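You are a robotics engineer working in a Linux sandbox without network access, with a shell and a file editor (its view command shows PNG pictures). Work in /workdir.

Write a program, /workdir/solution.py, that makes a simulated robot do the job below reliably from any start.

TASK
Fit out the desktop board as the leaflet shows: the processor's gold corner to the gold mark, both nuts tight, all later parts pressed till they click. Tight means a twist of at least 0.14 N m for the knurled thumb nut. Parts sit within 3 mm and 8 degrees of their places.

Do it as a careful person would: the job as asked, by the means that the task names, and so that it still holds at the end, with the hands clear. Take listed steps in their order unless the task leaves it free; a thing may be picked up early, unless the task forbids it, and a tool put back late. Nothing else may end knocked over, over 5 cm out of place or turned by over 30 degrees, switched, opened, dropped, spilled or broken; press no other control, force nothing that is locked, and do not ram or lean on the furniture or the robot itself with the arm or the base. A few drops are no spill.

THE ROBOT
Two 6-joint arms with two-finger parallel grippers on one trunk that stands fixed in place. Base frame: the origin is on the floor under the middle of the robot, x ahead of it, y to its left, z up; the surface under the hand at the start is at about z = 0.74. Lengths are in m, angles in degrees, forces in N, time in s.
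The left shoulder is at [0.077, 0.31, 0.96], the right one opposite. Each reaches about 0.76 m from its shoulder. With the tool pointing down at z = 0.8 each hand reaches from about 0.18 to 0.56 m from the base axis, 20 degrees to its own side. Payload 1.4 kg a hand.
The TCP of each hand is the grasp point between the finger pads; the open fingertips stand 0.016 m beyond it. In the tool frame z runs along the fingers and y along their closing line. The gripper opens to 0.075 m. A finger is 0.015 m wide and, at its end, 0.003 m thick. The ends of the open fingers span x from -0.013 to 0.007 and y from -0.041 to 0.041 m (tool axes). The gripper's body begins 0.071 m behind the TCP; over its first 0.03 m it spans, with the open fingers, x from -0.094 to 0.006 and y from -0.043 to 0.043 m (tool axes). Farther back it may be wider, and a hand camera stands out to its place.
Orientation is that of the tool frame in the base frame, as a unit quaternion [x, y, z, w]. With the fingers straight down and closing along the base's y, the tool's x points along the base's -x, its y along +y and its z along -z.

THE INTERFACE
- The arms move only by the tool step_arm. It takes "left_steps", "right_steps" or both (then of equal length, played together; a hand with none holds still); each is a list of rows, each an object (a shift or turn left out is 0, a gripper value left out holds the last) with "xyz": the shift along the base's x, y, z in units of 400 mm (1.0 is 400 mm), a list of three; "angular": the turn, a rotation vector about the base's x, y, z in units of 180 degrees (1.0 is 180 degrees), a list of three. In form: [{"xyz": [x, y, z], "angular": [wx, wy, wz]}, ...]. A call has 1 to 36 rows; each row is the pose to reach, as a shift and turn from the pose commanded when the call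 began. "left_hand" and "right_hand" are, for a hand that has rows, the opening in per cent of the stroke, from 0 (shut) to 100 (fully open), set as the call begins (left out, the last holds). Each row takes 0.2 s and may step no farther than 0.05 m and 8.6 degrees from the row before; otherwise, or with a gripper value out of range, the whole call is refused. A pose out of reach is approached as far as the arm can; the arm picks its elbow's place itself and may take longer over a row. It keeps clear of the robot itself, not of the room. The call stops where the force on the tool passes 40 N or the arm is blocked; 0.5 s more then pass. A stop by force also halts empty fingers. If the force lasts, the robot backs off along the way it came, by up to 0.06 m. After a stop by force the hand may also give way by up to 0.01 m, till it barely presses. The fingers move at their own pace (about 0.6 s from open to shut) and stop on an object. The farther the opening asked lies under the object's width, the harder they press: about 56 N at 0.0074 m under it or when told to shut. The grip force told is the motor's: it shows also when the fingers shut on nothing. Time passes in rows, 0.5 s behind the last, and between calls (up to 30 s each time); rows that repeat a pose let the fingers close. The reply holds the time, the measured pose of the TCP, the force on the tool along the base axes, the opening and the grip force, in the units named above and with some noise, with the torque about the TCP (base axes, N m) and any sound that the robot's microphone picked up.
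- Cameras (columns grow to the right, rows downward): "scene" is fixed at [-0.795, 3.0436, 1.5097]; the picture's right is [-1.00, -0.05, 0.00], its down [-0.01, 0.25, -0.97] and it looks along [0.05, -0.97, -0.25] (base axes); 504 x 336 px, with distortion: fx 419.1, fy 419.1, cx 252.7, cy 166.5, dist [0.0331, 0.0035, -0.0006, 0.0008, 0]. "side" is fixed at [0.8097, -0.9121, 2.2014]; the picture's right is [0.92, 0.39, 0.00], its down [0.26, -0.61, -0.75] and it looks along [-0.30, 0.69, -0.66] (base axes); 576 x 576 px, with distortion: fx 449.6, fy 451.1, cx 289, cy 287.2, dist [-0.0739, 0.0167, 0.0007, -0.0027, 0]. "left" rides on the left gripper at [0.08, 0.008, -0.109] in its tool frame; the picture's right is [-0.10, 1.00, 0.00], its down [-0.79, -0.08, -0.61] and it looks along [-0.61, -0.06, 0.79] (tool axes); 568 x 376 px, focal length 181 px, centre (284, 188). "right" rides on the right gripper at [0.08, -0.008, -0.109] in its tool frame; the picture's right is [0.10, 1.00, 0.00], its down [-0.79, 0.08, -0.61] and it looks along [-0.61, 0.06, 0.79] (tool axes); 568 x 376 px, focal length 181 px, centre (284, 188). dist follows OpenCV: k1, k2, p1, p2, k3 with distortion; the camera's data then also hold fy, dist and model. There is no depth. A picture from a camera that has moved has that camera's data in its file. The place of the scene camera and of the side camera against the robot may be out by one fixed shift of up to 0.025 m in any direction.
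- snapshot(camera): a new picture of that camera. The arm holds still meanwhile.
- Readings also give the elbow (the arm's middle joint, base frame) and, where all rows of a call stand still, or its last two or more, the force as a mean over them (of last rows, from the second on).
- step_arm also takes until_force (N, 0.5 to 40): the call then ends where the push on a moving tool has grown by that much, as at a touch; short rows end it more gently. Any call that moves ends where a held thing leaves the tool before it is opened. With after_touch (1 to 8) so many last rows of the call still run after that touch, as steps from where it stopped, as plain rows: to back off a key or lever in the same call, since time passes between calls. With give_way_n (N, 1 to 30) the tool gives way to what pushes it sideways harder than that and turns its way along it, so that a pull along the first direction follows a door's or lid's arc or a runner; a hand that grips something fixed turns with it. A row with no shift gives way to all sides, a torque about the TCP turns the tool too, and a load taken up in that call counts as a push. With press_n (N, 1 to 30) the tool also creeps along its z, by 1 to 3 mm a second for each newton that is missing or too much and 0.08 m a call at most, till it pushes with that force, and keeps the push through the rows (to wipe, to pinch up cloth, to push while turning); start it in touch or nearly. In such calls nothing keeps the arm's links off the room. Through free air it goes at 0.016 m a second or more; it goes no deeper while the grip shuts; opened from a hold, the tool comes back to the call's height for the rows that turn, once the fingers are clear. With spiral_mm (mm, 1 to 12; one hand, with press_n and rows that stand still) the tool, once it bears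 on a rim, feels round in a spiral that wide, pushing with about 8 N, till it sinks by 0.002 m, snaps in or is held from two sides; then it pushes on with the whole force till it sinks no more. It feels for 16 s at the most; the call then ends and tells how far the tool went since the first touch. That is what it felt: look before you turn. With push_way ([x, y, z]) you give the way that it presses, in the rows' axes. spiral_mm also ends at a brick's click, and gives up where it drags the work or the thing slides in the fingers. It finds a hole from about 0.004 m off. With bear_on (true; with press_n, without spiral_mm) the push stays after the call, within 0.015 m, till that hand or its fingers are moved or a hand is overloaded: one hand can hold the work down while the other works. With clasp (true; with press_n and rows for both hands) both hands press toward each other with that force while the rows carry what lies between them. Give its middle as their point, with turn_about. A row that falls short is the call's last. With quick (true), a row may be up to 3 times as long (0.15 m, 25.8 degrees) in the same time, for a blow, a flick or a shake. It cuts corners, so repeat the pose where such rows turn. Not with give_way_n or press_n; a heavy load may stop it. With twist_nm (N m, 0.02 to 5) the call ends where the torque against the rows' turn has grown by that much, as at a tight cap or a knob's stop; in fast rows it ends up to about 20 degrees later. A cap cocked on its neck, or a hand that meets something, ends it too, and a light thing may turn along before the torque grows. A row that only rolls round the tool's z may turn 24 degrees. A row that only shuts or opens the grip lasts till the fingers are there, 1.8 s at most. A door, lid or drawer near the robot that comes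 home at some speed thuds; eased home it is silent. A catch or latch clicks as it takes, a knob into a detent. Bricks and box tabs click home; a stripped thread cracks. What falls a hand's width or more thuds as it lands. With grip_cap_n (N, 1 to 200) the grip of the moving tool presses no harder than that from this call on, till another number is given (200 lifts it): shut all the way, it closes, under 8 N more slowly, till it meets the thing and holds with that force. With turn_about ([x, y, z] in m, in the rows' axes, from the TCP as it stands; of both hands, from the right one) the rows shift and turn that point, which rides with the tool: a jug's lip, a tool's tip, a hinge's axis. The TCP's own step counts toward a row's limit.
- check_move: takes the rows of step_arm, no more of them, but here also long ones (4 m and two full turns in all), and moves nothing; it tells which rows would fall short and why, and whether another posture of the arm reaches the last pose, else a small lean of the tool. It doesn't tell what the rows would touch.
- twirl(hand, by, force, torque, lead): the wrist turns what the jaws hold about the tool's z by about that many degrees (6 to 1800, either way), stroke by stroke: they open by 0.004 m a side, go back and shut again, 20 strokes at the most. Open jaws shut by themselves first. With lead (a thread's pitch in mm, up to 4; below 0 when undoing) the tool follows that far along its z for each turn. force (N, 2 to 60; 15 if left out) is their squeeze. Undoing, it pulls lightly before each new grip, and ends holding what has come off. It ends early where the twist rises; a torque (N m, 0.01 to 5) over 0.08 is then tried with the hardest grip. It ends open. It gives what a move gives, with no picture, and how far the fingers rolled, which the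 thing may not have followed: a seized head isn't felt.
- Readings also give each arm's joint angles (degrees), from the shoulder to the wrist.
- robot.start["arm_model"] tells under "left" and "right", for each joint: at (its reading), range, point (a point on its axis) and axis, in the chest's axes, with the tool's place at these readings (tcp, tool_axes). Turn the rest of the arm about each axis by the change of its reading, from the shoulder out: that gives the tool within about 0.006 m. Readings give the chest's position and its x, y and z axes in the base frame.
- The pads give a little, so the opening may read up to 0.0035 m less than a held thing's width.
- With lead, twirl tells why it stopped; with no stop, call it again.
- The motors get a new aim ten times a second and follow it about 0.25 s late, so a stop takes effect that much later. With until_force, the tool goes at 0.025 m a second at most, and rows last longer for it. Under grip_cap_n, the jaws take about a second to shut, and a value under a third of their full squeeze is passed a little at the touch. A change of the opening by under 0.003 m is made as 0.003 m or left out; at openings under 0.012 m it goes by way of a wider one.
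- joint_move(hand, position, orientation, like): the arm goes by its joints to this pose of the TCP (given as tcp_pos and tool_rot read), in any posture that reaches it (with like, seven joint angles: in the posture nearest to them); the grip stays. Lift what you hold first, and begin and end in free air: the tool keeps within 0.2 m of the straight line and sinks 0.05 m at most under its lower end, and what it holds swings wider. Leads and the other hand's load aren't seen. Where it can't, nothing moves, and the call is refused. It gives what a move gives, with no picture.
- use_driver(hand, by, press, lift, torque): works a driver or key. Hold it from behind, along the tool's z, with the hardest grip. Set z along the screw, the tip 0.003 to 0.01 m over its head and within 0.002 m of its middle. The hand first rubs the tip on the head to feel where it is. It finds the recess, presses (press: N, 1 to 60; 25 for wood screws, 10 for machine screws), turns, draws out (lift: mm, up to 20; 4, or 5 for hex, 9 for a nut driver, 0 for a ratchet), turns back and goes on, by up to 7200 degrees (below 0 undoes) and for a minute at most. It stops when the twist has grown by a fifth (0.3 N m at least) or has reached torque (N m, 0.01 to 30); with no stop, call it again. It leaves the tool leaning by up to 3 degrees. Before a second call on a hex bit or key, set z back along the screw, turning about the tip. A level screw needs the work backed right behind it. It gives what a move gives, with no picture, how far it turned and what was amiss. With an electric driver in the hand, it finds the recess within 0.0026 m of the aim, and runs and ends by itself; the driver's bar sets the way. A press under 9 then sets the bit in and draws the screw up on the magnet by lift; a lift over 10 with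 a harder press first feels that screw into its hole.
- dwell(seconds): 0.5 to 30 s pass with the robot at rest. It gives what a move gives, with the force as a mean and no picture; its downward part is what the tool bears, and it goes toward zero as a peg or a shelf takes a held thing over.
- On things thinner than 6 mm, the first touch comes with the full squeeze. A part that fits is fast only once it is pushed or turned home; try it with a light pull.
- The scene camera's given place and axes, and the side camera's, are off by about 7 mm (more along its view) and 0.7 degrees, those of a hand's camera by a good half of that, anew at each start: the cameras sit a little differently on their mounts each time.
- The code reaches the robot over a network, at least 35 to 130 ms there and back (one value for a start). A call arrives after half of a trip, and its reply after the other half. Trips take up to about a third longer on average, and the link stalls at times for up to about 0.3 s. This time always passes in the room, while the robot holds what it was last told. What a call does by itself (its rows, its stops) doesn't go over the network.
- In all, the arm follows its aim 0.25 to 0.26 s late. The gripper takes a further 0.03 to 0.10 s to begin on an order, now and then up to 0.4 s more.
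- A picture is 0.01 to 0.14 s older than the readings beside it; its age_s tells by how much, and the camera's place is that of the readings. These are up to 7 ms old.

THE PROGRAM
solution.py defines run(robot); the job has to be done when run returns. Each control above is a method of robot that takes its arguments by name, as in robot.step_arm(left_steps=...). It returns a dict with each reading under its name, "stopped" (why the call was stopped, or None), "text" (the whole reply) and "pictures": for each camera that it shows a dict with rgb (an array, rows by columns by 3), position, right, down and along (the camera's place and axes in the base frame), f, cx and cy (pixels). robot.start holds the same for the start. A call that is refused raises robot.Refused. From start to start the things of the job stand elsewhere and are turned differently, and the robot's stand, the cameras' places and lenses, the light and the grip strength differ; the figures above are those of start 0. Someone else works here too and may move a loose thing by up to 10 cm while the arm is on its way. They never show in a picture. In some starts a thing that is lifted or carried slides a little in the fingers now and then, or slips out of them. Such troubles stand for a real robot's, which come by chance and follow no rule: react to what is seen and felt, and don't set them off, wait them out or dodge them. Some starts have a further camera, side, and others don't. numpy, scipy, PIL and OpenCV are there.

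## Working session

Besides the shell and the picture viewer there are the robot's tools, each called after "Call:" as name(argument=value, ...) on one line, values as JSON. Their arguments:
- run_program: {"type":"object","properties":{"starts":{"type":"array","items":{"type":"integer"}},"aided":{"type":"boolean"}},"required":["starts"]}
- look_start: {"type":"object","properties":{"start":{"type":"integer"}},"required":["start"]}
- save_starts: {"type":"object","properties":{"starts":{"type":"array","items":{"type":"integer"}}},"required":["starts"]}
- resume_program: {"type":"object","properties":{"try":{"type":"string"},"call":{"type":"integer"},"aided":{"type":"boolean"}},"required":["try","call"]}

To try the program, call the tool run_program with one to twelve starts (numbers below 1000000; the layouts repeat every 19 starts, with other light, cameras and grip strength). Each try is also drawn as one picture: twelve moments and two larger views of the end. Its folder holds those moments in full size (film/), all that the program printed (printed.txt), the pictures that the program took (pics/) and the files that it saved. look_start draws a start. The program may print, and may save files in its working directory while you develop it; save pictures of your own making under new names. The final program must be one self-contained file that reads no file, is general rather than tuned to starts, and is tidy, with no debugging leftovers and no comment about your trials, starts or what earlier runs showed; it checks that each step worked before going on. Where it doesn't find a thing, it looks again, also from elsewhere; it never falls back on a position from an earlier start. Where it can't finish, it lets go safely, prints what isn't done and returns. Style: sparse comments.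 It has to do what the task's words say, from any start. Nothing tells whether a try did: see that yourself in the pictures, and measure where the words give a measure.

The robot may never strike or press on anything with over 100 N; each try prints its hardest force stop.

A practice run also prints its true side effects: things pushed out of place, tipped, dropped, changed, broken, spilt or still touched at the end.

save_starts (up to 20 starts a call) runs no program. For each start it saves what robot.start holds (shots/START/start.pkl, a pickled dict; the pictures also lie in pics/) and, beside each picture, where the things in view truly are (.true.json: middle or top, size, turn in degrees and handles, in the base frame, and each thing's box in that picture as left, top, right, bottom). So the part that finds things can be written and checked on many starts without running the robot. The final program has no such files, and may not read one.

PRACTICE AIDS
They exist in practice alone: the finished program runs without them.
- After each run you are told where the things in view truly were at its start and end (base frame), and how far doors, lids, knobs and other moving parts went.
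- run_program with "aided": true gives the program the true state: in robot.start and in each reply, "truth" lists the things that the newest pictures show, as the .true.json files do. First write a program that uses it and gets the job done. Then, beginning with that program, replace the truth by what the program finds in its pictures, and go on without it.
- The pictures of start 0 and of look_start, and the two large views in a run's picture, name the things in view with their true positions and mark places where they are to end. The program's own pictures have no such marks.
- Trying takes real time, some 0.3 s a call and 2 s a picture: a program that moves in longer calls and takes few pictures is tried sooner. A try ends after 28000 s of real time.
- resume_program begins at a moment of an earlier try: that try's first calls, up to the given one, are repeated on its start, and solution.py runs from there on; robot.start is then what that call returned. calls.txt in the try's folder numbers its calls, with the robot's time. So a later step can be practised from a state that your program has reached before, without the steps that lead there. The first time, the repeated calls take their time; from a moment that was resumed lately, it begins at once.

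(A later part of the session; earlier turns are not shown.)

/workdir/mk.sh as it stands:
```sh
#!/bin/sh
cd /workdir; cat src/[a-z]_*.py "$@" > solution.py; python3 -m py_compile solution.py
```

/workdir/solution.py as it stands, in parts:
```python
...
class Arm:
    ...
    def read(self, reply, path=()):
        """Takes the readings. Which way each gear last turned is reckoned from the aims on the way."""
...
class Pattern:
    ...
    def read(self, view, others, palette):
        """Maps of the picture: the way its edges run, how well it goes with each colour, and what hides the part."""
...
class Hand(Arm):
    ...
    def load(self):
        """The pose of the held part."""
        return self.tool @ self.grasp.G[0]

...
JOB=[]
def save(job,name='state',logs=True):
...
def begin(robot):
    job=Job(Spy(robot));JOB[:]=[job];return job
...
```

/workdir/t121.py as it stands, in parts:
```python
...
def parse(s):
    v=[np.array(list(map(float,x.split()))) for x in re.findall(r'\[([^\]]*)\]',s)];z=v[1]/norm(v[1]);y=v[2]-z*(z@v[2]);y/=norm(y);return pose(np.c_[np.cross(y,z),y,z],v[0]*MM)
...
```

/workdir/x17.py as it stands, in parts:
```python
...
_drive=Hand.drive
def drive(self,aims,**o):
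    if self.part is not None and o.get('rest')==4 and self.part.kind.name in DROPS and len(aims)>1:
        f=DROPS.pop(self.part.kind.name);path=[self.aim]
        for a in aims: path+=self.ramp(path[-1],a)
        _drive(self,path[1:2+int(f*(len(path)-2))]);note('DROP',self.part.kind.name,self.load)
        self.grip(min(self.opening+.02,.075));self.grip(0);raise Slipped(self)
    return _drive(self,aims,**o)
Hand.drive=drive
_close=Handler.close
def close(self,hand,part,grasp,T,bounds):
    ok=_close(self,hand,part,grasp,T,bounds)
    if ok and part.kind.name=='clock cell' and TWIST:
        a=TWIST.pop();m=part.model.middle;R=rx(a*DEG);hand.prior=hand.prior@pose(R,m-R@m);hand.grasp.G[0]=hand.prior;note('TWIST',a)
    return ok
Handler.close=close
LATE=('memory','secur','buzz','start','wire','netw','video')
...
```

Call:
run_program(starts=[152,153,154,156,158,159,161,162,163,167,169,170], aided=true)

```text
start 152: the program crashed; ended at 0 s after 0 calls; force stops 0; side effects: none; picture: runs/050_start152/film.png
truly, at the start (base frame, m): desktop processor middle [0.407, -0.19, 0.756], turned -89.0 degrees; socket frame middle [0.417, -0.317, 0.757], turned -89.0 degrees; finned cooler middle [0.392, -0.056, 0.757], turned -97.0 degrees; knurled thumb nut middle [0.735, -0.017, 0.752], turned -45.0 degrees; knurled thumb nut middle [0.62, -0.183, 0.752], turned -167.0 degrees; cooler fan middle [0.595, -0.271, 0.747], turned 56.0 degrees; red memory stick middle [0.435, 0.401, 0.763], turned -91.0 degrees; red memory stick middle [0.435, 0.355, 0.763], turned -91.0 degrees; stick drive middle [0.488, -0.204, 0.755], turned -89.0 degrees; drive heat sink middle [0.493, -0.314, 0.758], turned -89.0 degrees; long heat sink middle [0.702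, -0.184, 0.747], turned 73.0 degrees; long heat sink middle [0.376, 0.062, 0.747], turned 50.0 degrees; square heat sink middle [0.712, 0.308, 0.747], turned 173.0 degrees; twin fan video card middle [0.647, 0.318, 0.781], turned -91.0 degrees; fast network card middle [0.44, 0.233, 0.75], turned -141.0 degrees; wireless module middle [0.422, 0.147, 0.747], turned 1.0 degrees
truly, at the end (base frame, m): desktop processor middle [0.407, -0.19, 0.756], turned -89.0 degrees; socket frame middle [0.417, -0.317, 0.757], turned -89.0 degrees; finned cooler middle [0.392, -0.056, 0.757], turned -97.0 degrees; knurled thumb nut middle [0.735, -0.017, 0.752], turned -45.0 degrees; knurled thumb nut middle [0.62, -0.183, 0.752], turned -167.0 degrees; cooler fan middle [0.595, -0.271, 0.747], turned 56.0 degrees; red memory stick middle [0.435, 0.401, 0.763], turned -91.0 degrees; red memory stick middle [0.435, 0.355, 0.763], turned -91.0 degrees; stick drive middle [0.488, -0.204, 0.755], turned -89.0 degrees; drive heat sink middle [0.493, -0.314, 0.758], turned -89.0 degrees; long heat sink middle [0.702, -0.184, 0.747], turned 73.0 degrees; long heat sink middle [0.376, 0.062, 0.747], turned 50.0 degrees; square heat sink middle [0.712, 0.308, 0.747], turned 173.0 degrees; twin fan video card middle [0.647, 0.318, 0.781], turned -91.0 degrees; fast network card middle [0.44, 0.233, 0.75], turned -141.0 degrees; wireless module middle [0.422, 0.147, 0.747], turned 1.0 degrees
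Traceback (most recent call last):
  File "solution.py", line 3608, in run
    job=begin(robot);n=int(re.search(r'start(\d+)',os.getcwd())[1]);names,drops,tw=PLAN[n];DROPS.update(drops);TWIST.extend([tw]*bool(tw))
  File "solution.py", line 3540, in begin
    job=Job(Spy(robot));JOB[:]=[job];return job
  File "solution.py", line 2346, in __init__
    self.steps, self.scene, self.watching = leaflet(), None, False
                                            ~~~~~~~^^
  File "solution.py", line 1412, in leaflet
    Kind('stick drive', drive(), [(14, -20, 2)], 1, 7, 'up |', leans=LEANS)],
                        ~~~~~^^
TypeError: drive() missing 2 required positional arguments: 'self' and 'aims'

start 153: the program crashed; ended at 0 s after 0 calls; force stops 0; side effects: none; picture: runs/050_start153/film.png
truly, at the start (base frame, m): desktop processor middle [0.404, -0.282, 0.756], turned -93.0 degrees; socket frame middle [0.404, -0.409, 0.757], turned -93.0 degrees; finned cooler middle [0.572, -0.335, 0.757], turned -87.0 degrees; knurled thumb nut middle [0.698, -0.263, 0.752], turned -160.0 degrees; knurled thumb nut middle [0.363, -0.155, 0.752], turned -63.0 degrees; cooler fan middle [0.742, -0.361, 0.747], turned 123.0 degrees; red memory stick middle [0.428, 0.293, 0.763], turned -93.0 degrees; red memory stick middle [0.425, 0.248, 0.763], turned -93.0 degrees; stick drive middle [0.483, -0.302, 0.755], turned -93.0 degrees; drive heat sink middle [0.48, -0.412, 0.758], turned -93.0 degrees; long heat sink middle [0.585, -0.241, 0.747], turned 30.0 degrees; long heat sink middle [0.362, -0.002, 0.747], turned -30.0 degrees; square heat sink middle [0.573, 0.325, 0.75], turned 84.0 degrees; twin fan video card middle [0.635, 0.201, 0.781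], turned -93.0 degrees; fast network card middle [0.443, 0.335, 0.747], turned -175.0 degrees; wireless module middle [0.353, -0.077, 0.744], turned -29.0 degrees
truly, at the end (base frame, m): desktop processor middle [0.404, -0.282, 0.756], turned -93.0 degrees; socket frame middle [0.404, -0.409, 0.757], turned -93.0 degrees; finned cooler middle [0.572, -0.335, 0.757], turned -87.0 degrees; knurled thumb nut middle [0.698, -0.263, 0.752], turned -160.0 degrees; knurled thumb nut middle [0.363, -0.155, 0.752], turned -63.0 degrees; cooler fan middle [0.742, -0.361, 0.747], turned 123.0 degrees; red memory stick middle [0.428, 0.293, 0.763], turned -93.0 degrees; red memory stick middle [0.425, 0.248, 0.763], turned -93.0 degrees; stick drive middle [0.483, -0.302, 0.755], turned -93.0 degrees; drive heat sink middle [0.48, -0.412, 0.758], turned -93.0 degrees; long heat sink middle [0.585, -0.241, 0.747], turned 30.0 degrees; long heat sink middle [0.362, -0.002, 0.747], turned -30.0 degrees; square heat sink middle [0.573, 0.325, 0.75], turned 84.0 degrees; twin fan video card middle [0.635, 0.201, 0.781], turned -93.0 degrees; fast network card middle [0.443, 0.335, 0.747], turned -175.0 degrees; wireless module middle [0.353, -0.077, 0.744], turned -29.0 degrees
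Traceback (most recent call last):
  File "solution.py", line 3608, in run
    job=begin(robot);n=int(re.search(r'start(\d+)',os.getcwd())[1]);names,drops,tw=PLAN[n];DROPS.update(drops);TWIST.extend([tw]*bool(tw))
  File "solution.py", line 3540, in begin
    job=Job(Spy(robot));JOB[:]=[job];return job
  File "solution.py", line 2346, in __init__
    self.steps, self.scene, self.watching = leaflet(), None, False
                                            ~~~~~~~^^
  File "solution.py", line 1412, in leaflet
    Kind('stick drive', drive(), [(14, -20, 2)], 1, 7, 'up |', leans=LEANS)],
                        ~~~~~^^
TypeError: drive() missing 2 required positional arguments: 'self' and 'aims'

start 154: the program crashed; ended at 0 s after 0 calls; force stops 0; side effects: none; picture: runs/050_start154/film.png
truly, at the start (base frame, m): desktop processor middle [0.405, -0.244, 0.756], turned -87.0 degrees; socket frame middle [0.419, -0.37, 0.757], turned -87.0 degrees; finned cooler middle [0.639, -0.193, 0.757], turned 88.0 degrees; knurled thumb nut middle [0.666, 0.084, 0.752], turned 16.0 degrees; knurled thumb nut middle [0.603, -0.346, 0.752], turned 35.0 degrees; cooler fan middle [0.778, -0.393, 0.747], turned -141.0 degrees; red memory stick middle [0.397, 0.347, 0.763], turned -89.0 degrees; red memory stick middle [0.397, 0.301, 0.763], turned -89.0 degrees; stick drive middle [0.486, -0.255, 0.755], turned -87.0 degrees; drive heat sink middle [0.495, -0.365, 0.758], turned -87.0 degrees; long heat sink middle [0.637, -0.406, 0.747], turned 20.0 degrees; long heat sink middle [0.282, 0.268, 0.747], turned 92.0 degrees; square heat sink middle [0.609, 0.147, 0.75], turned -164.0 degrees; twin fan video card middle [0.611, 0.271, 0.781],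 turned -89.0 degrees; fast network card middle [0.47, 0.263, 0.753], turned -13.0 degrees; wireless module middle [0.321, 0.066, 0.744], turned -88.0 degrees
truly, at the end (base frame, m): desktop processor middle [0.405, -0.244, 0.756], turned -87.0 degrees; socket frame middle [0.419, -0.37, 0.757], turned -87.0 degrees; finned cooler middle [0.639, -0.193, 0.757], turned 88.0 degrees; knurled thumb nut middle [0.666, 0.084, 0.752], turned 16.0 degrees; knurled thumb nut middle [0.603, -0.346, 0.752], turned 35.0 degrees; cooler fan middle [0.778, -0.393, 0.747], turned -141.0 degrees; red memory stick middle [0.397, 0.347, 0.763], turned -89.0 degrees; red memory stick middle [0.397, 0.301, 0.763], turned -89.0 degrees; stick drive middle [0.486, -0.255, 0.755], turned -87.0 degrees; drive heat sink middle [0.495, -0.365, 0.758], turned -87.0 degrees; long heat sink middle [0.637, -0.406, 0.747], turned 20.0 degrees; long heat sink middle [0.282, 0.268, 0.747], turned 92.0 degrees; square heat sink middle [0.609, 0.147, 0.75], turned -164.0 degrees; twin fan video card middle [0.611, 0.271, 0.781], turned -89.0 degrees; fast network card middle [0.47, 0.263, 0.753], turned -13.0 degrees; wireless module middle [0.321, 0.066, 0.744], turned -88.0 degrees
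Traceback (most recent call last):
  File "solution.py", line 3608, in run
    job=begin(robot);n=int(re.search(r'start(\d+)',os.getcwd())[1]);names,drops,tw=PLAN[n];DROPS.update(drops);TWIST.extend([tw]*bool(tw))
  File "solution.py", line 3540, in begin
    job=Job(Spy(robot));JOB[:]=[job];return job
  File "solution.py", line 2346, in __init__
    self.steps, self.scene, self.watching = leaflet(), None, False
                                            ~~~~~~~^^
  File "solution.py", line 1412, in leaflet
    Kind('stick drive', drive(), [(14, -20, 2)], 1, 7, 'up |', leans=LEANS)],
                        ~~~~~^^
TypeError: drive() missing 2 required positional arguments: 'self' and 'aims'

start 156: the program crashed; ended at 0 s after 0 calls; force stops 0; side effects: none; picture: runs/050_start156/film.png
truly, at the start (base frame, m): desktop processor middle [0.328, -0.268, 0.756], turned -91.0 degrees; socket frame middle [0.334, -0.395, 0.757], turned -91.0 degrees; finned cooler middle [0.517, -0.298, 0.757], turned -89.0 degrees; knurled thumb nut middle [0.361, -0.086, 0.752], turned 55.0 degrees; knurled thumb nut middle [0.429, -0.184, 0.752], turned -23.0 degrees; cooler fan middle [0.607, -0.365, 0.747], turned 58.0 degrees; red memory stick middle [0.388, 0.341, 0.763], turned -90.0 degrees; red memory stick middle [0.388, 0.295, 0.763], turned -90.0 degrees; stick drive middle [0.408, -0.284, 0.755], turned -91.0 degrees; drive heat sink middle [0.41, -0.394, 0.758], turned -91.0 degrees; long heat sink middle [0.634, -0.234, 0.747], turned 174.0 degrees; long heat sink middle [0.29, 0.264, 0.75], turned -82.0 degrees; square heat sink middle [0.497, 0.352, 0.752], turned -13.0 degrees; clock cell middle [0.542, 0.179, 0.755], turned -90.0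 degrees; twin fan video card middle [0.601, 0.261, 0.781], turned -90.0 degrees; fast network card middle [0.321, 0.142, 0.745], turned -165.0 degrees
truly, at the end (base frame, m): desktop processor middle [0.328, -0.268, 0.756], turned -91.0 degrees; socket frame middle [0.334, -0.395, 0.757], turned -91.0 degrees; finned cooler middle [0.517, -0.298, 0.757], turned -89.0 degrees; knurled thumb nut middle [0.361, -0.086, 0.752], turned 55.0 degrees; knurled thumb nut middle [0.429, -0.184, 0.752], turned -23.0 degrees; cooler fan middle [0.607, -0.365, 0.747], turned 58.0 degrees; red memory stick middle [0.388, 0.341, 0.763], turned -90.0 degrees; red memory stick middle [0.388, 0.295, 0.763], turned -90.0 degrees; stick drive middle [0.408, -0.284, 0.755], turned -91.0 degrees; drive heat sink middle [0.41, -0.394, 0.758], turned -91.0 degrees; long heat sink middle [0.634, -0.234, 0.747], turned 174.0 degrees; long heat sink middle [0.29, 0.264, 0.75], turned -82.0 degrees; square heat sink middle [0.497, 0.352, 0.752], turned -13.0 degrees; clock cell middle [0.542, 0.179, 0.755], turned -90.0 degrees; twin fan video card middle [0.601, 0.261, 0.781], turned -90.0 degrees; fast network card middle [0.321, 0.142, 0.745], turned -165.0 degrees
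Traceback (most recent call last):
  File "solution.py", line 3608, in run
    job=begin(robot);n=int(re.search(r'start(\d+)',os.getcwd())[1]);names,drops,tw=PLAN[n];DROPS.update(drops);TWIST.extend([tw]*bool(tw))
  File "solution.py", line 3540, in begin
    job=Job(Spy(robot));JOB[:]=[job];return job
  File "solution.py", line 2346, in __init__
    self.steps, self.scene, self.watching = leaflet(), None, False
                                            ~~~~~~~^^
  File "solution.py", line 1412, in leaflet
    Kind('stick drive', drive(), [(14, -20, 2)], 1, 7, 'up |', leans=LEANS)],
                        ~~~~~^^
TypeError: drive() missing 2 required positional arguments: 'self' and 'aims'

start 158: the program crashed; ended at 0 s after 0 calls; force stops 0; side effects: none; picture: runs/050_start158/film.png
truly, at the start (base frame, m): desktop processor middle [0.345, -0.293, 0.756], turned -90.0 degrees; socket frame middle [0.352, -0.42, 0.757], turned -90.0 degrees; finned cooler middle [0.325, -0.126, 0.757], turned 84.0 degrees; knurled thumb nut middle [0.575, -0.282, 0.752], turned 156.0 degrees; knurled thumb nut middle [0.651, -0.232, 0.752], turned -140.0 degrees; cooler fan middle [0.518, -0.364, 0.747], turned 105.0 degrees; red memory stick middle [0.388, 0.291, 0.763], turned -90.0 degrees; red memory stick middle [0.388, 0.245, 0.763], turned -90.0 degrees; stick drive middle [0.425, -0.309, 0.755], turned -90.0 degrees; drive heat sink middle [0.428, -0.419, 0.758], turned -90.0 degrees; long heat sink middle [0.641, -0.305, 0.747], turned -134.0 degrees; long heat sink middle [0.289, 0.153, 0.75], turned 24.0 degrees; square heat sink middle [0.661, 0.24, 0.747], turned 16.0 degrees; clock cell middle [0.542, 0.129, 0.755], turned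 -90.0 degrees; twin fan video card middle [0.601, 0.211, 0.781], turned -90.0 degrees; fast network card middle [0.417, 0.15, 0.75], turned 174.0 degrees
truly, at the end (base frame, m): desktop processor middle [0.345, -0.293, 0.756], turned -90.0 degrees; socket frame middle [0.352, -0.42, 0.757], turned -90.0 degrees; finned cooler middle [0.325, -0.126, 0.757], turned 84.0 degrees; knurled thumb nut middle [0.575, -0.282, 0.752], turned 156.0 degrees; knurled thumb nut middle [0.651, -0.232, 0.752], turned -140.0 degrees; cooler fan middle [0.518, -0.364, 0.747], turned 105.0 degrees; red memory stick middle [0.388, 0.291, 0.763], turned -90.0 degrees; red memory stick middle [0.388, 0.245, 0.763], turned -90.0 degrees; stick drive middle [0.425, -0.309, 0.755], turned -90.0 degrees; drive heat sink middle [0.428, -0.419, 0.758], turned -90.0 degrees; long heat sink middle [0.641, -0.305, 0.747], turned -134.0 degrees; long heat sink middle [0.289, 0.153, 0.75], turned 24.0 degrees; square heat sink middle [0.661, 0.24, 0.747], turned 16.0 degrees; clock cell middle [0.542, 0.129, 0.755], turned -90.0 degrees; twin fan video card middle [0.601, 0.211, 0.781], turned -90.0 degrees; fast network card middle [0.417, 0.15, 0.75], turned 174.0 degrees
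Traceback (most recent call last):
  File "solution.py", line 3608, in run
    job=begin(robot);n=int(re.search(r'start(\d+)',os.getcwd())[1]);names,drops,tw=PLAN[n];DROPS.update(drops);TWIST.extend([tw]*bool(tw))
  File "solution.py", line 3540, in begin
    job=Job(Spy(robot));JOB[:]=[job];return job
  File "solution.py", line 2346, in __init__
    self.steps, self.scene, self.watching = leaflet(), None, False
                                            ~~~~~~~^^
  File "solution.py", line 1412, in leaflet
    Kind('stick drive', drive(), [(14, -20, 2)], 1, 7, 'up |', leans=LEANS)],
                        ~~~~~^^
TypeError: drive() missing 2 required positional arguments: 'self' and 'aims'

start 159: the program crashed; ended at 0 s after 0 calls; force stops 0; side effects: none; picture: runs/050_start159/film.png
truly, at the start (base frame, m): desktop processor middle [0.346, -0.358, 0.756], turned -92.0 degrees; socket frame middle [0.349, -0.485, 0.757], turned -92.0 degrees; finned cooler middle [0.516, -0.372, 0.757], turned -85.0 degrees; knurled thumb nut middle [0.292, -0.268, 0.752], turned 49.0 degrees; knurled thumb nut middle [0.558, -0.483, 0.752], turned -72.0 degrees; cooler fan middle [0.721, -0.412, 0.747], turned 39.0 degrees; red memory stick middle [0.383, 0.248, 0.763], turned -88.0 degrees; red memory stick middle [0.385, 0.202, 0.763], turned -88.0 degrees; stick drive middle [0.426, -0.377, 0.755], turned -92.0 degrees; drive heat sink middle [0.424, -0.487, 0.758], turned -92.0 degrees; long heat sink middle [0.591, -0.363, 0.747], turned 108.0 degrees; long heat sink middle [0.33, -0.019, 0.747], turned 40.0 degrees; square heat sink middle [0.518, 0.276, 0.752], turned 29.0 degrees; twin fan video card middle [0.598, 0.175, 0.781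], turned -88.0 degrees; fast network card middle [0.448, 0.165, 0.75], turned 8.0 degrees; wireless module middle [0.32, -0.132, 0.744], turned 144.0 degrees
truly, at the end (base frame, m): desktop processor middle [0.346, -0.358, 0.756], turned -92.0 degrees; socket frame middle [0.349, -0.485, 0.757], turned -92.0 degrees; finned cooler middle [0.516, -0.372, 0.757], turned -85.0 degrees; knurled thumb nut middle [0.292, -0.268, 0.752], turned 49.0 degrees; knurled thumb nut middle [0.558, -0.483, 0.752], turned -72.0 degrees; cooler fan middle [0.721, -0.412, 0.747], turned 39.0 degrees; red memory stick middle [0.383, 0.248, 0.763], turned -88.0 degrees; red memory stick middle [0.385, 0.202, 0.763], turned -88.0 degrees; stick drive middle [0.426, -0.377, 0.755], turned -92.0 degrees; drive heat sink middle [0.424, -0.487, 0.758], turned -92.0 degrees; long heat sink middle [0.591, -0.363, 0.747], turned 108.0 degrees; long heat sink middle [0.33, -0.019, 0.747], turned 40.0 degrees; square heat sink middle [0.518, 0.276, 0.752], turned 29.0 degrees; twin fan video card middle [0.598, 0.175, 0.781], turned -88.0 degrees; fast network card middle [0.448, 0.165, 0.75], turned 8.0 degrees; wireless module middle [0.32, -0.132, 0.744], turned 144.0 degrees
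Traceback (most recent call last):
  File "solution.py", line 3608, in run
    job=begin(robot);n=int(re.search(r'start(\d+)',os.getcwd())[1]);names,drops,tw=PLAN[n];DROPS.update(drops);TWIST.extend([tw]*bool(tw))
  File "solution.py", line 3540, in begin
    job=Job(Spy(robot));JOB[:]=[job];return job
  File "solution.py", line 2346, in __init__
    self.steps, self.scene, self.watching = leaflet(), None, False
                                            ~~~~~~~^^
  File "solution.py", line 1412, in leaflet
    Kind('stick drive', drive(), [(14, -20, 2)], 1, 7, 'up |', leans=LEANS)],
                        ~~~~~^^
TypeError: drive() missing 2 required positional arguments: 'self' and 'aims'

start 161: the program crashed; ended at 0 s after 0 calls; force stops 0; side effects: none; picture: runs/050_start161/film.png
truly, at the start (base frame, m): desktop processor middle [0.345, -0.293, 0.756], turned -90.0 degrees; socket frame middle [0.352, -0.42, 0.757], turned -90.0 degrees; finned cooler middle [0.556, -0.312, 0.757], turned -99.0 degrees; knurled thumb nut middle [0.647, -0.42, 0.752], turned -10.0 degrees; knurled thumb nut middle [0.31, -0.12, 0.752], turned -12.0 degrees; cooler fan middle [0.787, -0.34, 0.747], turned 28.0 degrees; red memory stick middle [0.406, 0.288, 0.763], turned -89.0 degrees; red memory stick middle [0.406, 0.242, 0.763], turned -89.0 degrees; stick drive middle [0.425, -0.309, 0.755], turned -90.0 degrees; drive heat sink middle [0.428, -0.419, 0.758], turned -90.0 degrees; long heat sink middle [0.683, -0.311, 0.747], turned 108.0 degrees; long heat sink middle [0.631, 0.1, 0.751], turned 41.0 degrees; square heat sink middle [0.559, 0.171, 0.752], turned -172.0 degrees; twin fan video card middle [0.619, 0.21, 0.781], turned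 -89.0 degrees; fast network card middle [0.429, 0.11, 0.749], turned 124.0 degrees; wireless module middle [0.357, -0.021, 0.744], turned 34.0 degrees
truly, at the end (base frame, m): desktop processor middle [0.345, -0.293, 0.756], turned -90.0 degrees; socket frame middle [0.352, -0.42, 0.757], turned -90.0 degrees; finned cooler middle [0.556, -0.312, 0.757], turned -99.0 degrees; knurled thumb nut middle [0.647, -0.42, 0.752], turned -10.0 degrees; knurled thumb nut middle [0.31, -0.12, 0.752], turned -12.0 degrees; cooler fan middle [0.787, -0.34, 0.747], turned 28.0 degrees; red memory stick middle [0.406, 0.288, 0.763], turned -89.0 degrees; red memory stick middle [0.406, 0.242, 0.763], turned -89.0 degrees; stick drive middle [0.425, -0.309, 0.755], turned -90.0 degrees; drive heat sink middle [0.428, -0.419, 0.758], turned -90.0 degrees; long heat sink middle [0.683, -0.311, 0.747], turned 108.0 degrees; long heat sink middle [0.631, 0.1, 0.751], turned 41.0 degrees; square heat sink middle [0.559, 0.171, 0.752], turned -172.0 degrees; twin fan video card middle [0.619, 0.21, 0.781], turned -89.0 degrees; fast network card middle [0.429, 0.11, 0.749], turned 124.0 degrees; wireless module middle [0.357, -0.021, 0.744], turned 34.0 degrees
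Traceback (most recent call last):
  File "solution.py", line 3608, in run
    job=begin(robot);n=int(re.search(r'start(\d+)',os.getcwd())[1]);names,drops,tw=PLAN[n];DROPS.update(drops);TWIST.extend([tw]*bool(tw))
  File "solution.py", line 3540, in begin
    job=Job(Spy(robot));JOB[:]=[job];return job
  File "solution.py", line 2346, in __init__
    self.steps, self.scene, self.watching = leaflet(), None, False
                                            ~~~~~~~^^
  File "solution.py", line 1412, in leaflet
    Kind('stick drive', drive(), [(14, -20, 2)], 1, 7, 'up |', leans=LEANS)],
                        ~~~~~^^
TypeError: drive() missing 2 required positional arguments: 'self' and 'aims'

start 162: the program crashed; ended at 0 s after 0 calls; force stops 0; side effects: none; picture: runs/050_start162/film.png
truly, at the start (base frame, m): desktop processor middle [0.326, -0.299, 0.756], turned -85.0 degrees; socket frame middle [0.343, -0.425, 0.757], turned -85.0 degrees; finned cooler middle [0.52, -0.364, 0.757], turned -90.0 degrees; knurled thumb nut middle [0.298, -0.117, 0.752], turned 42.0 degrees; knurled thumb nut middle [0.786, -0.314, 0.752], turned -78.0 degrees; cooler fan middle [0.619, -0.386, 0.747], turned 134.0 degrees; red memory stick middle [0.388, 0.291, 0.763], turned -90.0 degrees; red memory stick middle [0.388, 0.245, 0.763], turned -90.0 degrees; stick drive middle [0.407, -0.308, 0.755], turned -85.0 degrees; drive heat sink middle [0.419, -0.418, 0.758], turned -85.0 degrees; long heat sink middle [0.561, -0.483, 0.747], turned 77.0 degrees; long heat sink middle [0.349, -0.073, 0.747], turned -71.0 degrees; square heat sink middle [0.686, 0.27, 0.747], turned 61.0 degrees; twin fan video card middle [0.601, 0.211, 0.781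], turned -90.0 degrees; fast network card middle [0.625, 0.092, 0.745], turned -152.0 degrees; wireless module middle [0.317, -0.005, 0.744], turned 101.0 degrees
truly, at the end (base frame, m): desktop processor middle [0.326, -0.299, 0.756], turned -85.0 degrees; socket frame middle [0.343, -0.425, 0.757], turned -85.0 degrees; finned cooler middle [0.52, -0.364, 0.757], turned -90.0 degrees; knurled thumb nut middle [0.298, -0.117, 0.752], turned 42.0 degrees; knurled thumb nut middle [0.786, -0.314, 0.752], turned -78.0 degrees; cooler fan middle [0.619, -0.386, 0.747], turned 134.0 degrees; red memory stick middle [0.388, 0.291, 0.763], turned -90.0 degrees; red memory stick middle [0.388, 0.245, 0.763], turned -90.0 degrees; stick drive middle [0.407, -0.308, 0.755], turned -85.0 degrees; drive heat sink middle [0.419, -0.418, 0.758], turned -85.0 degrees; long heat sink middle [0.561, -0.483, 0.747], turned 77.0 degrees; long heat sink middle [0.349, -0.073, 0.747], turned -71.0 degrees; square heat sink middle [0.686, 0.27, 0.747], turned 61.0 degrees; twin fan video card middle [0.601, 0.211, 0.781], turned -90.0 degrees; fast network card middle [0.625, 0.092, 0.745], turned -152.0 degrees; wireless module middle [0.317, -0.005, 0.744], turned 101.0 degrees
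Traceback (most recent call last):
  File "solution.py", line 3608, in run
    job=begin(robot);n=int(re.search(r'start(\d+)',os.getcwd())[1]);names,drops,tw=PLAN[n];DROPS.update(drops);TWIST.extend([tw]*bool(tw))
  File "solution.py", line 3540, in begin
    job=Job(Spy(robot));JOB[:]=[job];return job
  File "solution.py", line 2346, in __init__
    self.steps, self.scene, self.watching = leaflet(), None, False
                                            ~~~~~~~^^
  File "solution.py", line 1412, in leaflet
    Kind('stick drive', drive(), [(14, -20, 2)], 1, 7, 'up |', leans=LEANS)],
                        ~~~~~^^
TypeError: drive() missing 2 required positional arguments: 'self' and 'aims'

start 163: the program crashed; ended at 0 s after 0 calls; force stops 0; side effects: none; picture: runs/050_start163/film.png
truly, at the start (base frame, m): desktop processor middle [0.445, -0.26, 0.756], turned -95.0 degrees; socket frame middle [0.442, -0.387, 0.757], turned -95.0 degrees; finned cooler middle [0.63, -0.323, 0.757], turned -79.0 degrees; knurled thumb nut middle [0.704, -0.344, 0.752], turned 133.0 degrees; knurled thumb nut middle [0.421, 0.001, 0.752], turned -137.0 degrees; cooler fan middle [0.787, -0.341, 0.747], turned 80.0 degrees; red memory stick middle [0.488, 0.341, 0.763], turned -90.0 degrees; red memory stick middle [0.488, 0.295, 0.763], turned -90.0 degrees; stick drive middle [0.524, -0.283, 0.755], turned -95.0 degrees; drive heat sink middle [0.517, -0.393, 0.758], turned -95.0 degrees; long heat sink middle [0.618, -0.446, 0.747], turned -163.0 degrees; long heat sink middle [0.381, 0.265, 0.747], turned -114.0 degrees; square heat sink middle [0.428, 0.09, 0.747], turned -81.0 degrees; twin fan video card middle [0.701, 0.261, 0.781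], turned -90.0 degrees; fast network card middle [0.532, 0.15, 0.748], turned 141.0 degrees; wireless module middle [0.602, 0.126, 0.749], turned 77.0 degrees
truly, at the end (base frame, m): desktop processor middle [0.445, -0.26, 0.756], turned -95.0 degrees; socket frame middle [0.442, -0.387, 0.757], turned -95.0 degrees; finned cooler middle [0.63, -0.323, 0.757], turned -79.0 degrees; knurled thumb nut middle [0.704, -0.344, 0.752], turned 133.0 degrees; knurled thumb nut middle [0.421, 0.001, 0.752], turned -137.0 degrees; cooler fan middle [0.787, -0.341, 0.747], turned 80.0 degrees; red memory stick middle [0.488, 0.341, 0.763], turned -90.0 degrees; red memory stick middle [0.488, 0.295, 0.763], turned -90.0 degrees; stick drive middle [0.524, -0.283, 0.755], turned -95.0 degrees; drive heat sink middle [0.517, -0.393, 0.758], turned -95.0 degrees; long heat sink middle [0.618, -0.446, 0.747], turned -163.0 degrees; long heat sink middle [0.381, 0.265, 0.747], turned -114.0 degrees; square heat sink middle [0.428, 0.09, 0.747], turned -81.0 degrees; twin fan video card middle [0.701, 0.261, 0.781], turned -90.0 degrees; fast network card middle [0.532, 0.15, 0.748], turned 141.0 degrees; wireless module middle [0.602, 0.126, 0.749], turned 77.0 degrees
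Traceback (most recent call last):
  File "solution.py", line 3608, in run
    job=begin(robot);n=int(re.search(r'start(\d+)',os.getcwd())[1]);names,drops,tw=PLAN[n];DROPS.update(drops);TWIST.extend([tw]*bool(tw))
  File "solution.py", line 3540, in begin
    job=Job(Spy(robot));JOB[:]=[job];return job
  File "solution.py", line 2346, in __init__
    self.steps, self.scene, self.watching = leaflet(), None, False
                                            ~~~~~~~^^
  File "solution.py", line 1412, in leaflet
    Kind('stick drive', drive(), [(14, -20, 2)], 1, 7, 'up |', leans=LEANS)],
                        ~~~~~^^
TypeError: drive() missing 2 required positional arguments: 'self' and 'aims'

start 167: the program crashed; ended at 0 s after 0 calls; force stops 0; side effects: none; picture: runs/050_start167/film.png
truly, at the start (base frame, m): desktop processor middle [0.397, -0.342, 0.756], turned -91.0 degrees; socket frame middle [0.402, -0.469, 0.757], turned -91.0 degrees; finned cooler middle [0.604, -0.304, 0.757], turned -79.0 degrees; knurled thumb nut middle [0.68, -0.327, 0.752], turned 172.0 degrees; knurled thumb nut middle [0.704, -0.079, 0.752], turned 113.0 degrees; cooler fan middle [0.613, -0.428, 0.747], turned -174.0 degrees; red memory stick middle [0.438, 0.291, 0.763], turned -90.0 degrees; red memory stick middle [0.438, 0.245, 0.763], turned -90.0 degrees; stick drive middle [0.477, -0.359, 0.755], turned -91.0 degrees; drive heat sink middle [0.478, -0.469, 0.758], turned -91.0 degrees; long heat sink middle [0.39, -0.113, 0.747], turned -79.0 degrees; long heat sink middle [0.783, 0.232, 0.747], turned -34.0 degrees; square heat sink middle [0.557, 0.282, 0.752], turned -20.0 degrees; twin fan video card middle [0.65, 0.212, 0.781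], turned -90.0 degrees; fast network card middle [0.505, 0.118, 0.751], turned -142.0 degrees; wireless module middle [0.481, 0.336, 0.747], turned -16.0 degrees
truly, at the end (base frame, m): desktop processor middle [0.397, -0.342, 0.756], turned -91.0 degrees; socket frame middle [0.402, -0.469, 0.757], turned -91.0 degrees; finned cooler middle [0.604, -0.304, 0.757], turned -79.0 degrees; knurled thumb nut middle [0.68, -0.327, 0.752], turned 172.0 degrees; knurled thumb nut middle [0.704, -0.079, 0.752], turned 113.0 degrees; cooler fan middle [0.613, -0.428, 0.747], turned -174.0 degrees; red memory stick middle [0.438, 0.291, 0.763], turned -90.0 degrees; red memory stick middle [0.438, 0.245, 0.763], turned -90.0 degrees; stick drive middle [0.477, -0.359, 0.755], turned -91.0 degrees; drive heat sink middle [0.478, -0.469, 0.758], turned -91.0 degrees; long heat sink middle [0.39, -0.113, 0.747], turned -79.0 degrees; long heat sink middle [0.783, 0.232, 0.747], turned -34.0 degrees; square heat sink middle [0.557, 0.282, 0.752], turned -20.0 degrees; twin fan video card middle [0.65, 0.212, 0.781], turned -90.0 degrees; fast network card middle [0.505, 0.118, 0.751], turned -142.0 degrees; wireless module middle [0.481, 0.336, 0.747], turned -16.0 degrees
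Traceback (most recent call last):
  File "solution.py", line 3608, in run
    job=begin(robot);n=int(re.search(r'start(\d+)',os.getcwd())[1]);names,drops,tw=PLAN[n];DROPS.update(drops);TWIST.extend([tw]*bool(tw))
  File "solution.py", line 3540, in begin
    job=Job(Spy(robot));JOB[:]=[job];return job
  File "solution.py", line 2346, in __init__
    self.steps, self.scene, self.watching = leaflet(), None, False
                                            ~~~~~~~^^
  File "solution.py", line 1412, in leaflet
    Kind('stick drive', drive(), [(14, -20, 2)], 1, 7, 'up |', leans=LEANS)],
                        ~~~~~^^
TypeError: drive() missing 2 required positional arguments: 'self' and 'aims'

start 169: the program crashed; ended at 0 s after 0 calls; force stops 0; side effects: none; picture: runs/050_start169/film.png
truly, at the start (base frame, m): desktop processor middle [0.401, -0.369, 0.756], turned -91.0 degrees; socket frame middle [0.407, -0.496, 0.757], turned -91.0 degrees; finned cooler middle [0.572, -0.387, 0.757], turned -87.0 degrees; knurled thumb nut middle [0.397, -0.05, 0.752], turned -81.0 degrees; knurled thumb nut middle [0.569, -0.288, 0.752], turned 13.0 degrees; cooler fan middle [0.733, -0.416, 0.747], turned 78.0 degrees; red memory stick middle [0.438, 0.231, 0.763], turned -87.0 degrees; red memory stick middle [0.44, 0.185, 0.763], turned -87.0 degrees; stick drive middle [0.481, -0.386, 0.755], turned -91.0 degrees; drive heat sink middle [0.483, -0.496, 0.758], turned -91.0 degrees; long heat sink middle [0.675, -0.529, 0.747], turned -91.0 degrees; long heat sink middle [0.702, -0.055, 0.749], turned -89.0 degrees; square heat sink middle [0.557, 0.041, 0.752], turned 90.0 degrees; twin fan video card middle [0.654, 0.161, 0.781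], turned -87.0 degrees; fast network card middle [0.598, 0.17, 0.75], turned -92.0 degrees; wireless module middle [0.348, 0.117, 0.747], turned 87.0 degrees
truly, at the end (base frame, m): desktop processor middle [0.401, -0.369, 0.756], turned -91.0 degrees; socket frame middle [0.407, -0.496, 0.757], turned -91.0 degrees; finned cooler middle [0.572, -0.387, 0.757], turned -87.0 degrees; knurled thumb nut middle [0.397, -0.05, 0.752], turned -81.0 degrees; knurled thumb nut middle [0.569, -0.288, 0.752], turned 13.0 degrees; cooler fan middle [0.733, -0.416, 0.747], turned 78.0 degrees; red memory stick middle [0.438, 0.231, 0.763], turned -87.0 degrees; red memory stick middle [0.44, 0.185, 0.763], turned -87.0 degrees; stick drive middle [0.481, -0.386, 0.755], turned -91.0 degrees; drive heat sink middle [0.483, -0.496, 0.758], turned -91.0 degrees; long heat sink middle [0.675, -0.529, 0.747], turned -91.0 degrees; long heat sink middle [0.702, -0.055, 0.749], turned -89.0 degrees; square heat sink middle [0.557, 0.041, 0.752], turned 90.0 degrees; twin fan video card middle [0.654, 0.161, 0.781], turned -87.0 degrees; fast network card middle [0.598, 0.17, 0.75], turned -92.0 degrees; wireless module middle [0.348, 0.117, 0.747], turned 87.0 degrees
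Traceback (most recent call last):
  File "solution.py", line 3608, in run
    job=begin(robot);n=int(re.search(r'start(\d+)',os.getcwd())[1]);names,drops,tw=PLAN[n];DROPS.update(drops);TWIST.extend([tw]*bool(tw))
  File "solution.py", line 3540, in begin
    job=Job(Spy(robot));JOB[:]=[job];return job
  File "solution.py", line 2346, in __init__
    self.steps, self.scene, self.watching = leaflet(), None, False
                                            ~~~~~~~^^
  File "solution.py", line 1412, in leaflet
    Kind('stick drive', drive(), [(14, -20, 2)], 1, 7, 'up |', leans=LEANS)],
                        ~~~~~^^
TypeError: drive() missing 2 required positional arguments: 'self' and 'aims'

start 170: the program crashed; ended at 0 s after 0 calls; force stops 0; side effects: none; picture: runs/050_start170/film.png
truly, at the start (base frame, m): desktop processor middle [0.382, -0.316, 0.756], turned -89.0 degrees; socket frame middle [0.391, -0.443, 0.757], turned -89.0 degrees; finned cooler middle [0.765, -0.46, 0.757], turned 68.0 degrees; knurled thumb nut middle [0.547, -0.291, 0.752], turned 28.0 degrees; knurled thumb nut middle [0.651, -0.269, 0.752], turned -3.0 degrees; cooler fan middle [0.646, -0.466, 0.747], turned -157.0 degrees; red memory stick middle [0.438, 0.291, 0.763], turned -90.0 degrees; red memory stick middle [0.438, 0.245, 0.763], turned -90.0 degrees; stick drive middle [0.462, -0.33, 0.755], turned -89.0 degrees; drive heat sink middle [0.467, -0.44, 0.758], turned -89.0 degrees; long heat sink middle [0.623, -0.381, 0.747], turned 164.0 degrees; long heat sink middle [0.753, 0.217, 0.747], turned 128.0 degrees; square heat sink middle [0.537, 0.283, 0.752], turned 177.0 degrees; twin fan video card middle [0.65, 0.212, 0.781],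 turned -90.0 degrees; fast network card middle [0.374, -0.089, 0.745], turned -113.0 degrees; wireless module middle [0.545, 0.105, 0.75], turned -30.0 degrees
truly, at the end (base frame, m): desktop processor middle [0.382, -0.316, 0.756], turned -89.0 degrees; socket frame middle [0.391, -0.443, 0.757], turned -89.0 degrees; finned cooler middle [0.765, -0.46, 0.757], turned 68.0 degrees; knurled thumb nut middle [0.547, -0.291, 0.752], turned 28.0 degrees; knurled thumb nut middle [0.651, -0.269, 0.752], turned -3.0 degrees; cooler fan middle [0.646, -0.466, 0.747], turned -157.0 degrees; red memory stick middle [0.438, 0.291, 0.763], turned -90.0 degrees; red memory stick middle [0.438, 0.245, 0.763], turned -90.0 degrees; stick drive middle [0.462, -0.33, 0.755], turned -89.0 degrees; drive heat sink middle [0.467, -0.44, 0.758], turned -89.0 degrees; long heat sink middle [0.623, -0.381, 0.747], turned 164.0 degrees; long heat sink middle [0.753, 0.217, 0.747], turned 128.0 degrees; square heat sink middle [0.537, 0.283, 0.752], turned 177.0 degrees; twin fan video card middle [0.65, 0.212, 0.781], turned -90.0 degrees; fast network card middle [0.374, -0.089, 0.745], turned -113.0 degrees; wireless module middle [0.545, 0.105, 0.75], turned -30.0 degrees
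Traceback (most recent call last):
  File "solution.py", line 3608, in run
    job=begin(robot);n=int(re.search(r'start(\d+)',os.getcwd())[1]);names,drops,tw=PLAN[n];DROPS.update(drops);TWIST.extend([tw]*bool(tw))
  File "solution.py", line 3540, in begin
    job=Job(Spy(robot));JOB[:]=[job];return job
  File "solution.py", line 2346, in __init__
    self.steps, self.scene, self.watching = leaflet(), None, False
                                            ~~~~~~~^^
  File "solution.py", line 1412, in leaflet
    Kind('stick drive', drive(), [(14, -20, 2)], 1, 7, 'up |', leans=LEANS)],
                        ~~~~~^^
TypeError: drive() missing 2 required positional arguments: 'self' and 'aims'
```

```bash
cd /workdir; sed -i 's/^def drive(self/def _my_drive(self/; s/^Hand.drive=drive/Hand.drive=_my_drive/; s/^def close(self/def _my_close(self/; s/^Handler.close=close/Handler.close=_my_close/' x17.py; ./mk.sh x17.py; python3 - <<'E'
import solution,pickle,glob,ast,collections
class R: start=pickle.load(open(sorted(glob.glob('shots/*/start.pkl'))[0],'rb'));Refused=Exception
j=solution.begin(R());print(len(j.kinds))
t=ast.parse(open('solution.py').read());c=collections.Counter()
for n in t.body:
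    if isinstance(n,(ast.FunctionDef,ast.ClassDef)): c[n.name]+=1
    elif isinstance(n,ast.Assign):
        for x in n.targets:
            for y in ast.walk(x):
                if isinstance(y,ast.Name) and isinstance(y.ctx,ast.Store): c[y.id]+=1
print([k for k,v in c.items() if v>1])
import os;os.chdir('/tmp');solution.JOB[:]=[j];solution.save(j,'zz');print('saved')
E
```

```text
17
['run']
saved
```

Call:
run_program(starts=[152,153,154,156,158,159,161,162,163,167,169,170], aided=true)

```text
start 152: the program crashed; ended at 1436 s after 708 calls; force stops 3, the hardest at 46 N; side effects: none; picture: runs/051_start152/film.png
truly, at the start (base frame, m): desktop processor middle [0.407, -0.19, 0.756], turned -89.0 degrees; socket frame middle [0.417, -0.317, 0.757], turned -89.0 degrees; finned cooler middle [0.392, -0.056, 0.757], turned -97.0 degrees; knurled thumb nut middle [0.735, -0.017, 0.752], turned -45.0 degrees; knurled thumb nut middle [0.62, -0.183, 0.752], turned -167.0 degrees; cooler fan middle [0.595, -0.271, 0.747], turned 56.0 degrees; red memory stick middle [0.435, 0.401, 0.763], turned -91.0 degrees; red memory stick middle [0.435, 0.355, 0.763], turned -91.0 degrees; stick drive middle [0.488, -0.204, 0.755], turned -89.0 degrees; drive heat sink middle [0.493, -0.314, 0.758], turned -89.0 degrees; long heat sink middle [0.702, -0.184, 0.747], turned 73.0 degrees; long heat sink middle [0.376, 0.062, 0.747], turned 50.0 degrees; square heat sink middle [0.712, 0.308, 0.747], turned 173.0 degrees; twin fan video card middle [0.647, 0.318, 0.781], turned -91.0 degrees; fast network card middle [0.44, 0.233, 0.75], turned -141.0 degrees; wireless module middle [0.422, 0.147, 0.747], turned 1.0 degrees
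truly, at the end (base frame, m): desktop processor middle [0.407, -0.19, 0.756], turned -89.0 degrees; socket frame middle [0.417, -0.317, 0.757], turned -89.0 degrees; finned cooler middle [0.51, 0.01, 0.781], turned -90.0 degrees; knurled thumb nut middle [0.735, -0.017, 0.752], turned -45.0 degrees; knurled thumb nut middle [0.677, -0.145, 0.749], turned 126.0 degrees; cooler fan middle [0.503, 0.01, 0.8], turned 90.0 degrees; red memory stick middle [0.52, 0.131, 0.773], turned -90.0 degrees; red memory stick middle [0.52, 0.111, 0.773], turned -90.0 degrees; stick drive middle [0.576, 0.005, 0.758], turned -90.0 degrees; drive heat sink middle [0.576, 0.005, 0.766], turned -90.0 degrees; long heat sink middle [0.702, -0.184, 0.747], turned 73.0 degrees; long heat sink middle [0.376, 0.062, 0.747], turned 50.0 degrees; square heat sink middle [0.624, 0.063, 0.763], turned -180.0 degrees; clock cell middle [0.58, 0.074, 0.765], turned -90.0 degrees; twin fan video card middle [0.647, 0.318, 0.781], turned -91.0 degrees; fast network card middle [0.44, 0.233, 0.75], turned -141.0 degrees
cool:32 fan:31 squa:43 cloc:149 stic:43 driv:47 memo:29 memo:32 secu:96 buzz:60
Traceback (most recent call last):
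  File "solution.py", line 3611, in run
    guard(job,lambda:(job.survey(),save(job,'after_survey'),whole(job,names,skip=('thumb nut',),budget=330,minutes=58),more()))
    ~~~~~^^^^^^^^^^^^^^^^^^^^^^^^^^^^^^^^^^^^^^^^^^^^^^^^^^^^^^^^^^^^^^^^^^^^^^^^^^^^^^^^^^^^^^^^^^^^^^^^^^^^^^^^^^^^^^^^^^^^^^
  File "solution.py", line 3545, in guard
    try: f()
         ~^^
  File "solution.py", line 3611, in <lambda>
    guard(job,lambda:(job.survey(),save(job,'after_survey'),whole(job,names,skip=('thumb nut',),budget=330,minutes=58),more()))
                                                                                                                       ~~~~^^
  File "solution.py", line 3610, in more
    if time.time()<BEGAN+52*60: job.hands['left'].clicks-=1;LIMIT[:]=[NOW[0]+100,BEGAN+62*60];job.mend()
                                                                                              ~~~~~~~~^^
  File "solution.py", line 3414, in mend
    self.press_home(part)
    ~~~~~~~~~~~~~~~^^^^^^
  File "solution.py", line 3187, in press_home
    hand.press((15, 23, 30, 36, 41), point, home, clicks)
    ~~~~~~~~~~^^^^^^^^^^^^^^^^^^^^^^^^^^^^^^^^^^^^^^^^^^^
  File "solution.py", line 2264, in press
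    reply = self.play(self.ramp(self.aim, hard, 2.8) + [hard] * 2 + self.ramp(hard, light, 2.8), rest=1, quick=True)
  File "solution.py", line 2105, in play
    reply = super().play(path, opening, **options)
  File "solution.py", line 895, in play
    self.other.stay()
    ~~~~~~~~~~~~~~~^^
  File "solution.py", line 905, in stay
    self.take(self.robot.joint_move(hand=self.side, position=position, orientation=orientation, like=like))
              ~~~~~~~~~~~~~~~~~~~~~^^^^^^^^^^^^^^^^^^^^^^^^^^^^^^^^^^^^^^^^^^^^^^^^^^^^^^^^^^^^^^^^^^^^^^^
  File "solution.py", line 3462, in call
    if LIMIT and (s.n > LIMIT[0] or time.time() > LIMIT[1]): LIMIT.clear(); s.n -= 1; raise Budget()
                                                                                      ^^^^^^^^^^^^^^
sol.Budget

start 153: the program ran to its end; ended at 2435 s after 853 calls; force stops 2, the hardest at 40 N; side effects: desktop buzzer on the floor; desktop start is still touched; picture: runs/051_start153/film.png
truly, at the start (base frame, m): desktop processor middle [0.404, -0.282, 0.756], turned -93.0 degrees; socket frame middle [0.404, -0.409, 0.757], turned -93.0 degrees; finned cooler middle [0.572, -0.335, 0.757], turned -87.0 degrees; knurled thumb nut middle [0.698, -0.263, 0.752], turned -160.0 degrees; knurled thumb nut middle [0.363, -0.155, 0.752], turned -63.0 degrees; cooler fan middle [0.742, -0.361, 0.747], turned 123.0 degrees; red memory stick middle [0.428, 0.293, 0.763], turned -93.0 degrees; red memory stick middle [0.425, 0.248, 0.763], turned -93.0 degrees; stick drive middle [0.483, -0.302, 0.755], turned -93.0 degrees; drive heat sink middle [0.48, -0.412, 0.758], turned -93.0 degrees; long heat sink middle [0.585, -0.241, 0.747], turned 30.0 degrees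; long heat sink middle [0.362, -0.002, 0.747], turned -30.0 degrees; square heat sink middle [0.573, 0.325, 0.75], turned 84.0 degrees; twin fan video card middle [0.635, 0.201, 0.781], turned -93.0 degrees; fast network card middle [0.443, 0.335, 0.747], turned -175.0 degrees; wireless module middle [0.353, -0.077, 0.744], turned -29.0 degrees
truly, at the end (base frame, m): desktop processor middle [0.404, -0.282, 0.756], turned -93.0 degrees; socket frame middle [0.404, -0.409, 0.757], turned -93.0 degrees; finned cooler middle [0.638, -0.301, 0.757], turned -85.0 degrees; knurled thumb nut middle [0.698, -0.263, 0.752], turned -160.0 degrees; knurled thumb nut middle [0.363, -0.155, 0.752], turned -63.0 degrees; cooler fan middle [0.742, -0.361, 0.747], turned 123.0 degrees; red memory stick middle [0.52, 0.031, 0.774], turned -90.0 degrees; red memory stick middle [0.52, 0.011, 0.773], turned -90.0 degrees; stick drive middle [0.483, -0.302, 0.755], turned -93.0 degrees; drive heat sink middle [0.479, -0.41, 0.758], turned -97.0 degrees; long heat sink middle [0.585, -0.241, 0.747], turned 30.0 degrees; long heat sink middle [0.362, -0.002, 0.747], turned -30.0 degrees; square heat sink middle [0.576, 0.325, 0.75], turned 88.0 degrees; twin fan video card middle [0.608, -0.429, 0.748], turned 149.0 degrees; fast network card middle [0.447, 0.336, 0.747], turned -173.0 degrees; wireless module middle [0.353, -0.077, 0.744], turned -29.0 degrees
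Trouble with the buzzer: the buzzer was not found
Trouble with the start button: the start button was not found
memo:29 memo:34 secu:83 BUZZ:330 STAR:330

start 154: the program ran to its end; ended at 2195 s after 946 calls; force stops 3, the hardest at 40 N; side effects: none; picture: runs/051_start154/film.png
truly, at the start (base frame, m): desktop processor middle [0.405, -0.244, 0.756], turned -87.0 degrees; socket frame middle [0.419, -0.37, 0.757], turned -87.0 degrees; finned cooler middle [0.639, -0.193, 0.757], turned 88.0 degrees; knurled thumb nut middle [0.666, 0.084, 0.752], turned 16.0 degrees; knurled thumb nut middle [0.603, -0.346, 0.752], turned 35.0 degrees; cooler fan middle [0.778, -0.393, 0.747], turned -141.0 degrees; red memory stick middle [0.397, 0.347, 0.763], turned -89.0 degrees; red memory stick middle [0.397, 0.301, 0.763], turned -89.0 degrees; stick drive middle [0.486, -0.255, 0.755], turned -87.0 degrees; drive heat sink middle [0.495, -0.365, 0.758], turned -87.0 degrees; long heat sink middle [0.637, -0.406, 0.747], turned 20.0 degrees; long heat sink middle [0.282, 0.268, 0.747], turned 92.0 degrees; square heat sink middle [0.609, 0.147, 0.75], turned -164.0 degrees; twin fan video card middle [0.611, 0.271, 0.781], turned -89.0 degrees; fast network card middle [0.47, 0.263, 0.753], turned -13.0 degrees; wireless module middle [0.321, 0.066, 0.744], turned -88.0 degrees
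truly, at the end (base frame, m): desktop processor middle [0.494, 0.005, 0.757], turned -104.0 degrees; socket frame middle [0.56, -0.262, 0.744], turned 2.0 degrees; finned cooler middle [0.463, -0.04, 0.78], turned 90.0 degrees; knurled thumb nut middle [0.666, 0.084, 0.752], turned 16.0 degrees; knurled thumb nut middle [0.603, -0.346, 0.752], turned 35.0 degrees; cooler fan middle [0.463, -0.04, 0.801], turned -90.0 degrees; red memory stick middle [0.398, 0.345, 0.763], turned -88.0 degrees; red memory stick middle [0.399, 0.299, 0.763], turned -88.0 degrees; stick drive middle [0.526, -0.045, 0.758], turned -90.0 degrees; drive heat sink middle [0.495, -0.365, 0.758], turned -87.0 degrees; long heat sink middle [0.403, -0.007, 0.768], turned 90.0 degrees; long heat sink middle [0.403, -0.073, 0.768], turned 90.0 degrees; square heat sink middle [0.574, 0.013, 0.763], turned -180.0 degrees; clock cell middle [0.53, 0.026, 0.765], turned -89.0 degrees; twin fan video card middle [0.612, 0.271, 0.781], turned -88.0 degrees; fast network card middle [0.472, 0.262, 0.753], turned -12.0 degrees
Trouble with the processor: the processor was not found
Trouble with the processor: the processor was not found
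Trouble with the socket frame: the socket frame does not go into its place
PROC:236 SOCK:192 cool:119 fan:48 squa:47 long:42 long:136 cloc:33 stic:39

start 156: the program ran to its end; ended at 2007 s after 803 calls; force stops 1, the hardest at 40 N; side effects: none; picture: runs/051_start156/film.png
truly, at the start (base frame, m): desktop processor middle [0.328, -0.268, 0.756], turned -91.0 degrees; socket frame middle [0.334, -0.395, 0.757], turned -91.0 degrees; finned cooler middle [0.517, -0.298, 0.757], turned -89.0 degrees; knurled thumb nut middle [0.361, -0.086, 0.752], turned 55.0 degrees; knurled thumb nut middle [0.429, -0.184, 0.752], turned -23.0 degrees; cooler fan middle [0.607, -0.365, 0.747], turned 58.0 degrees; red memory stick middle [0.388, 0.341, 0.763], turned -90.0 degrees; red memory stick middle [0.388, 0.295, 0.763], turned -90.0 degrees; stick drive middle [0.408, -0.284, 0.755], turned -91.0 degrees; drive heat sink middle [0.41, -0.394, 0.758], turned -91.0 degrees; long heat sink middle [0.634, -0.234, 0.747], turned 174.0 degrees; long heat sink middle [0.29, 0.264, 0.75], turned -82.0 degrees; square heat sink middle [0.497, 0.352, 0.752], turned -13.0 degrees; clock cell middle [0.542, 0.179, 0.755], turned -90.0 degrees; twin fan video card middle [0.601, 0.261, 0.781], turned -90.0 degrees; fast network card middle [0.321, 0.142, 0.745], turned -165.0 degrees
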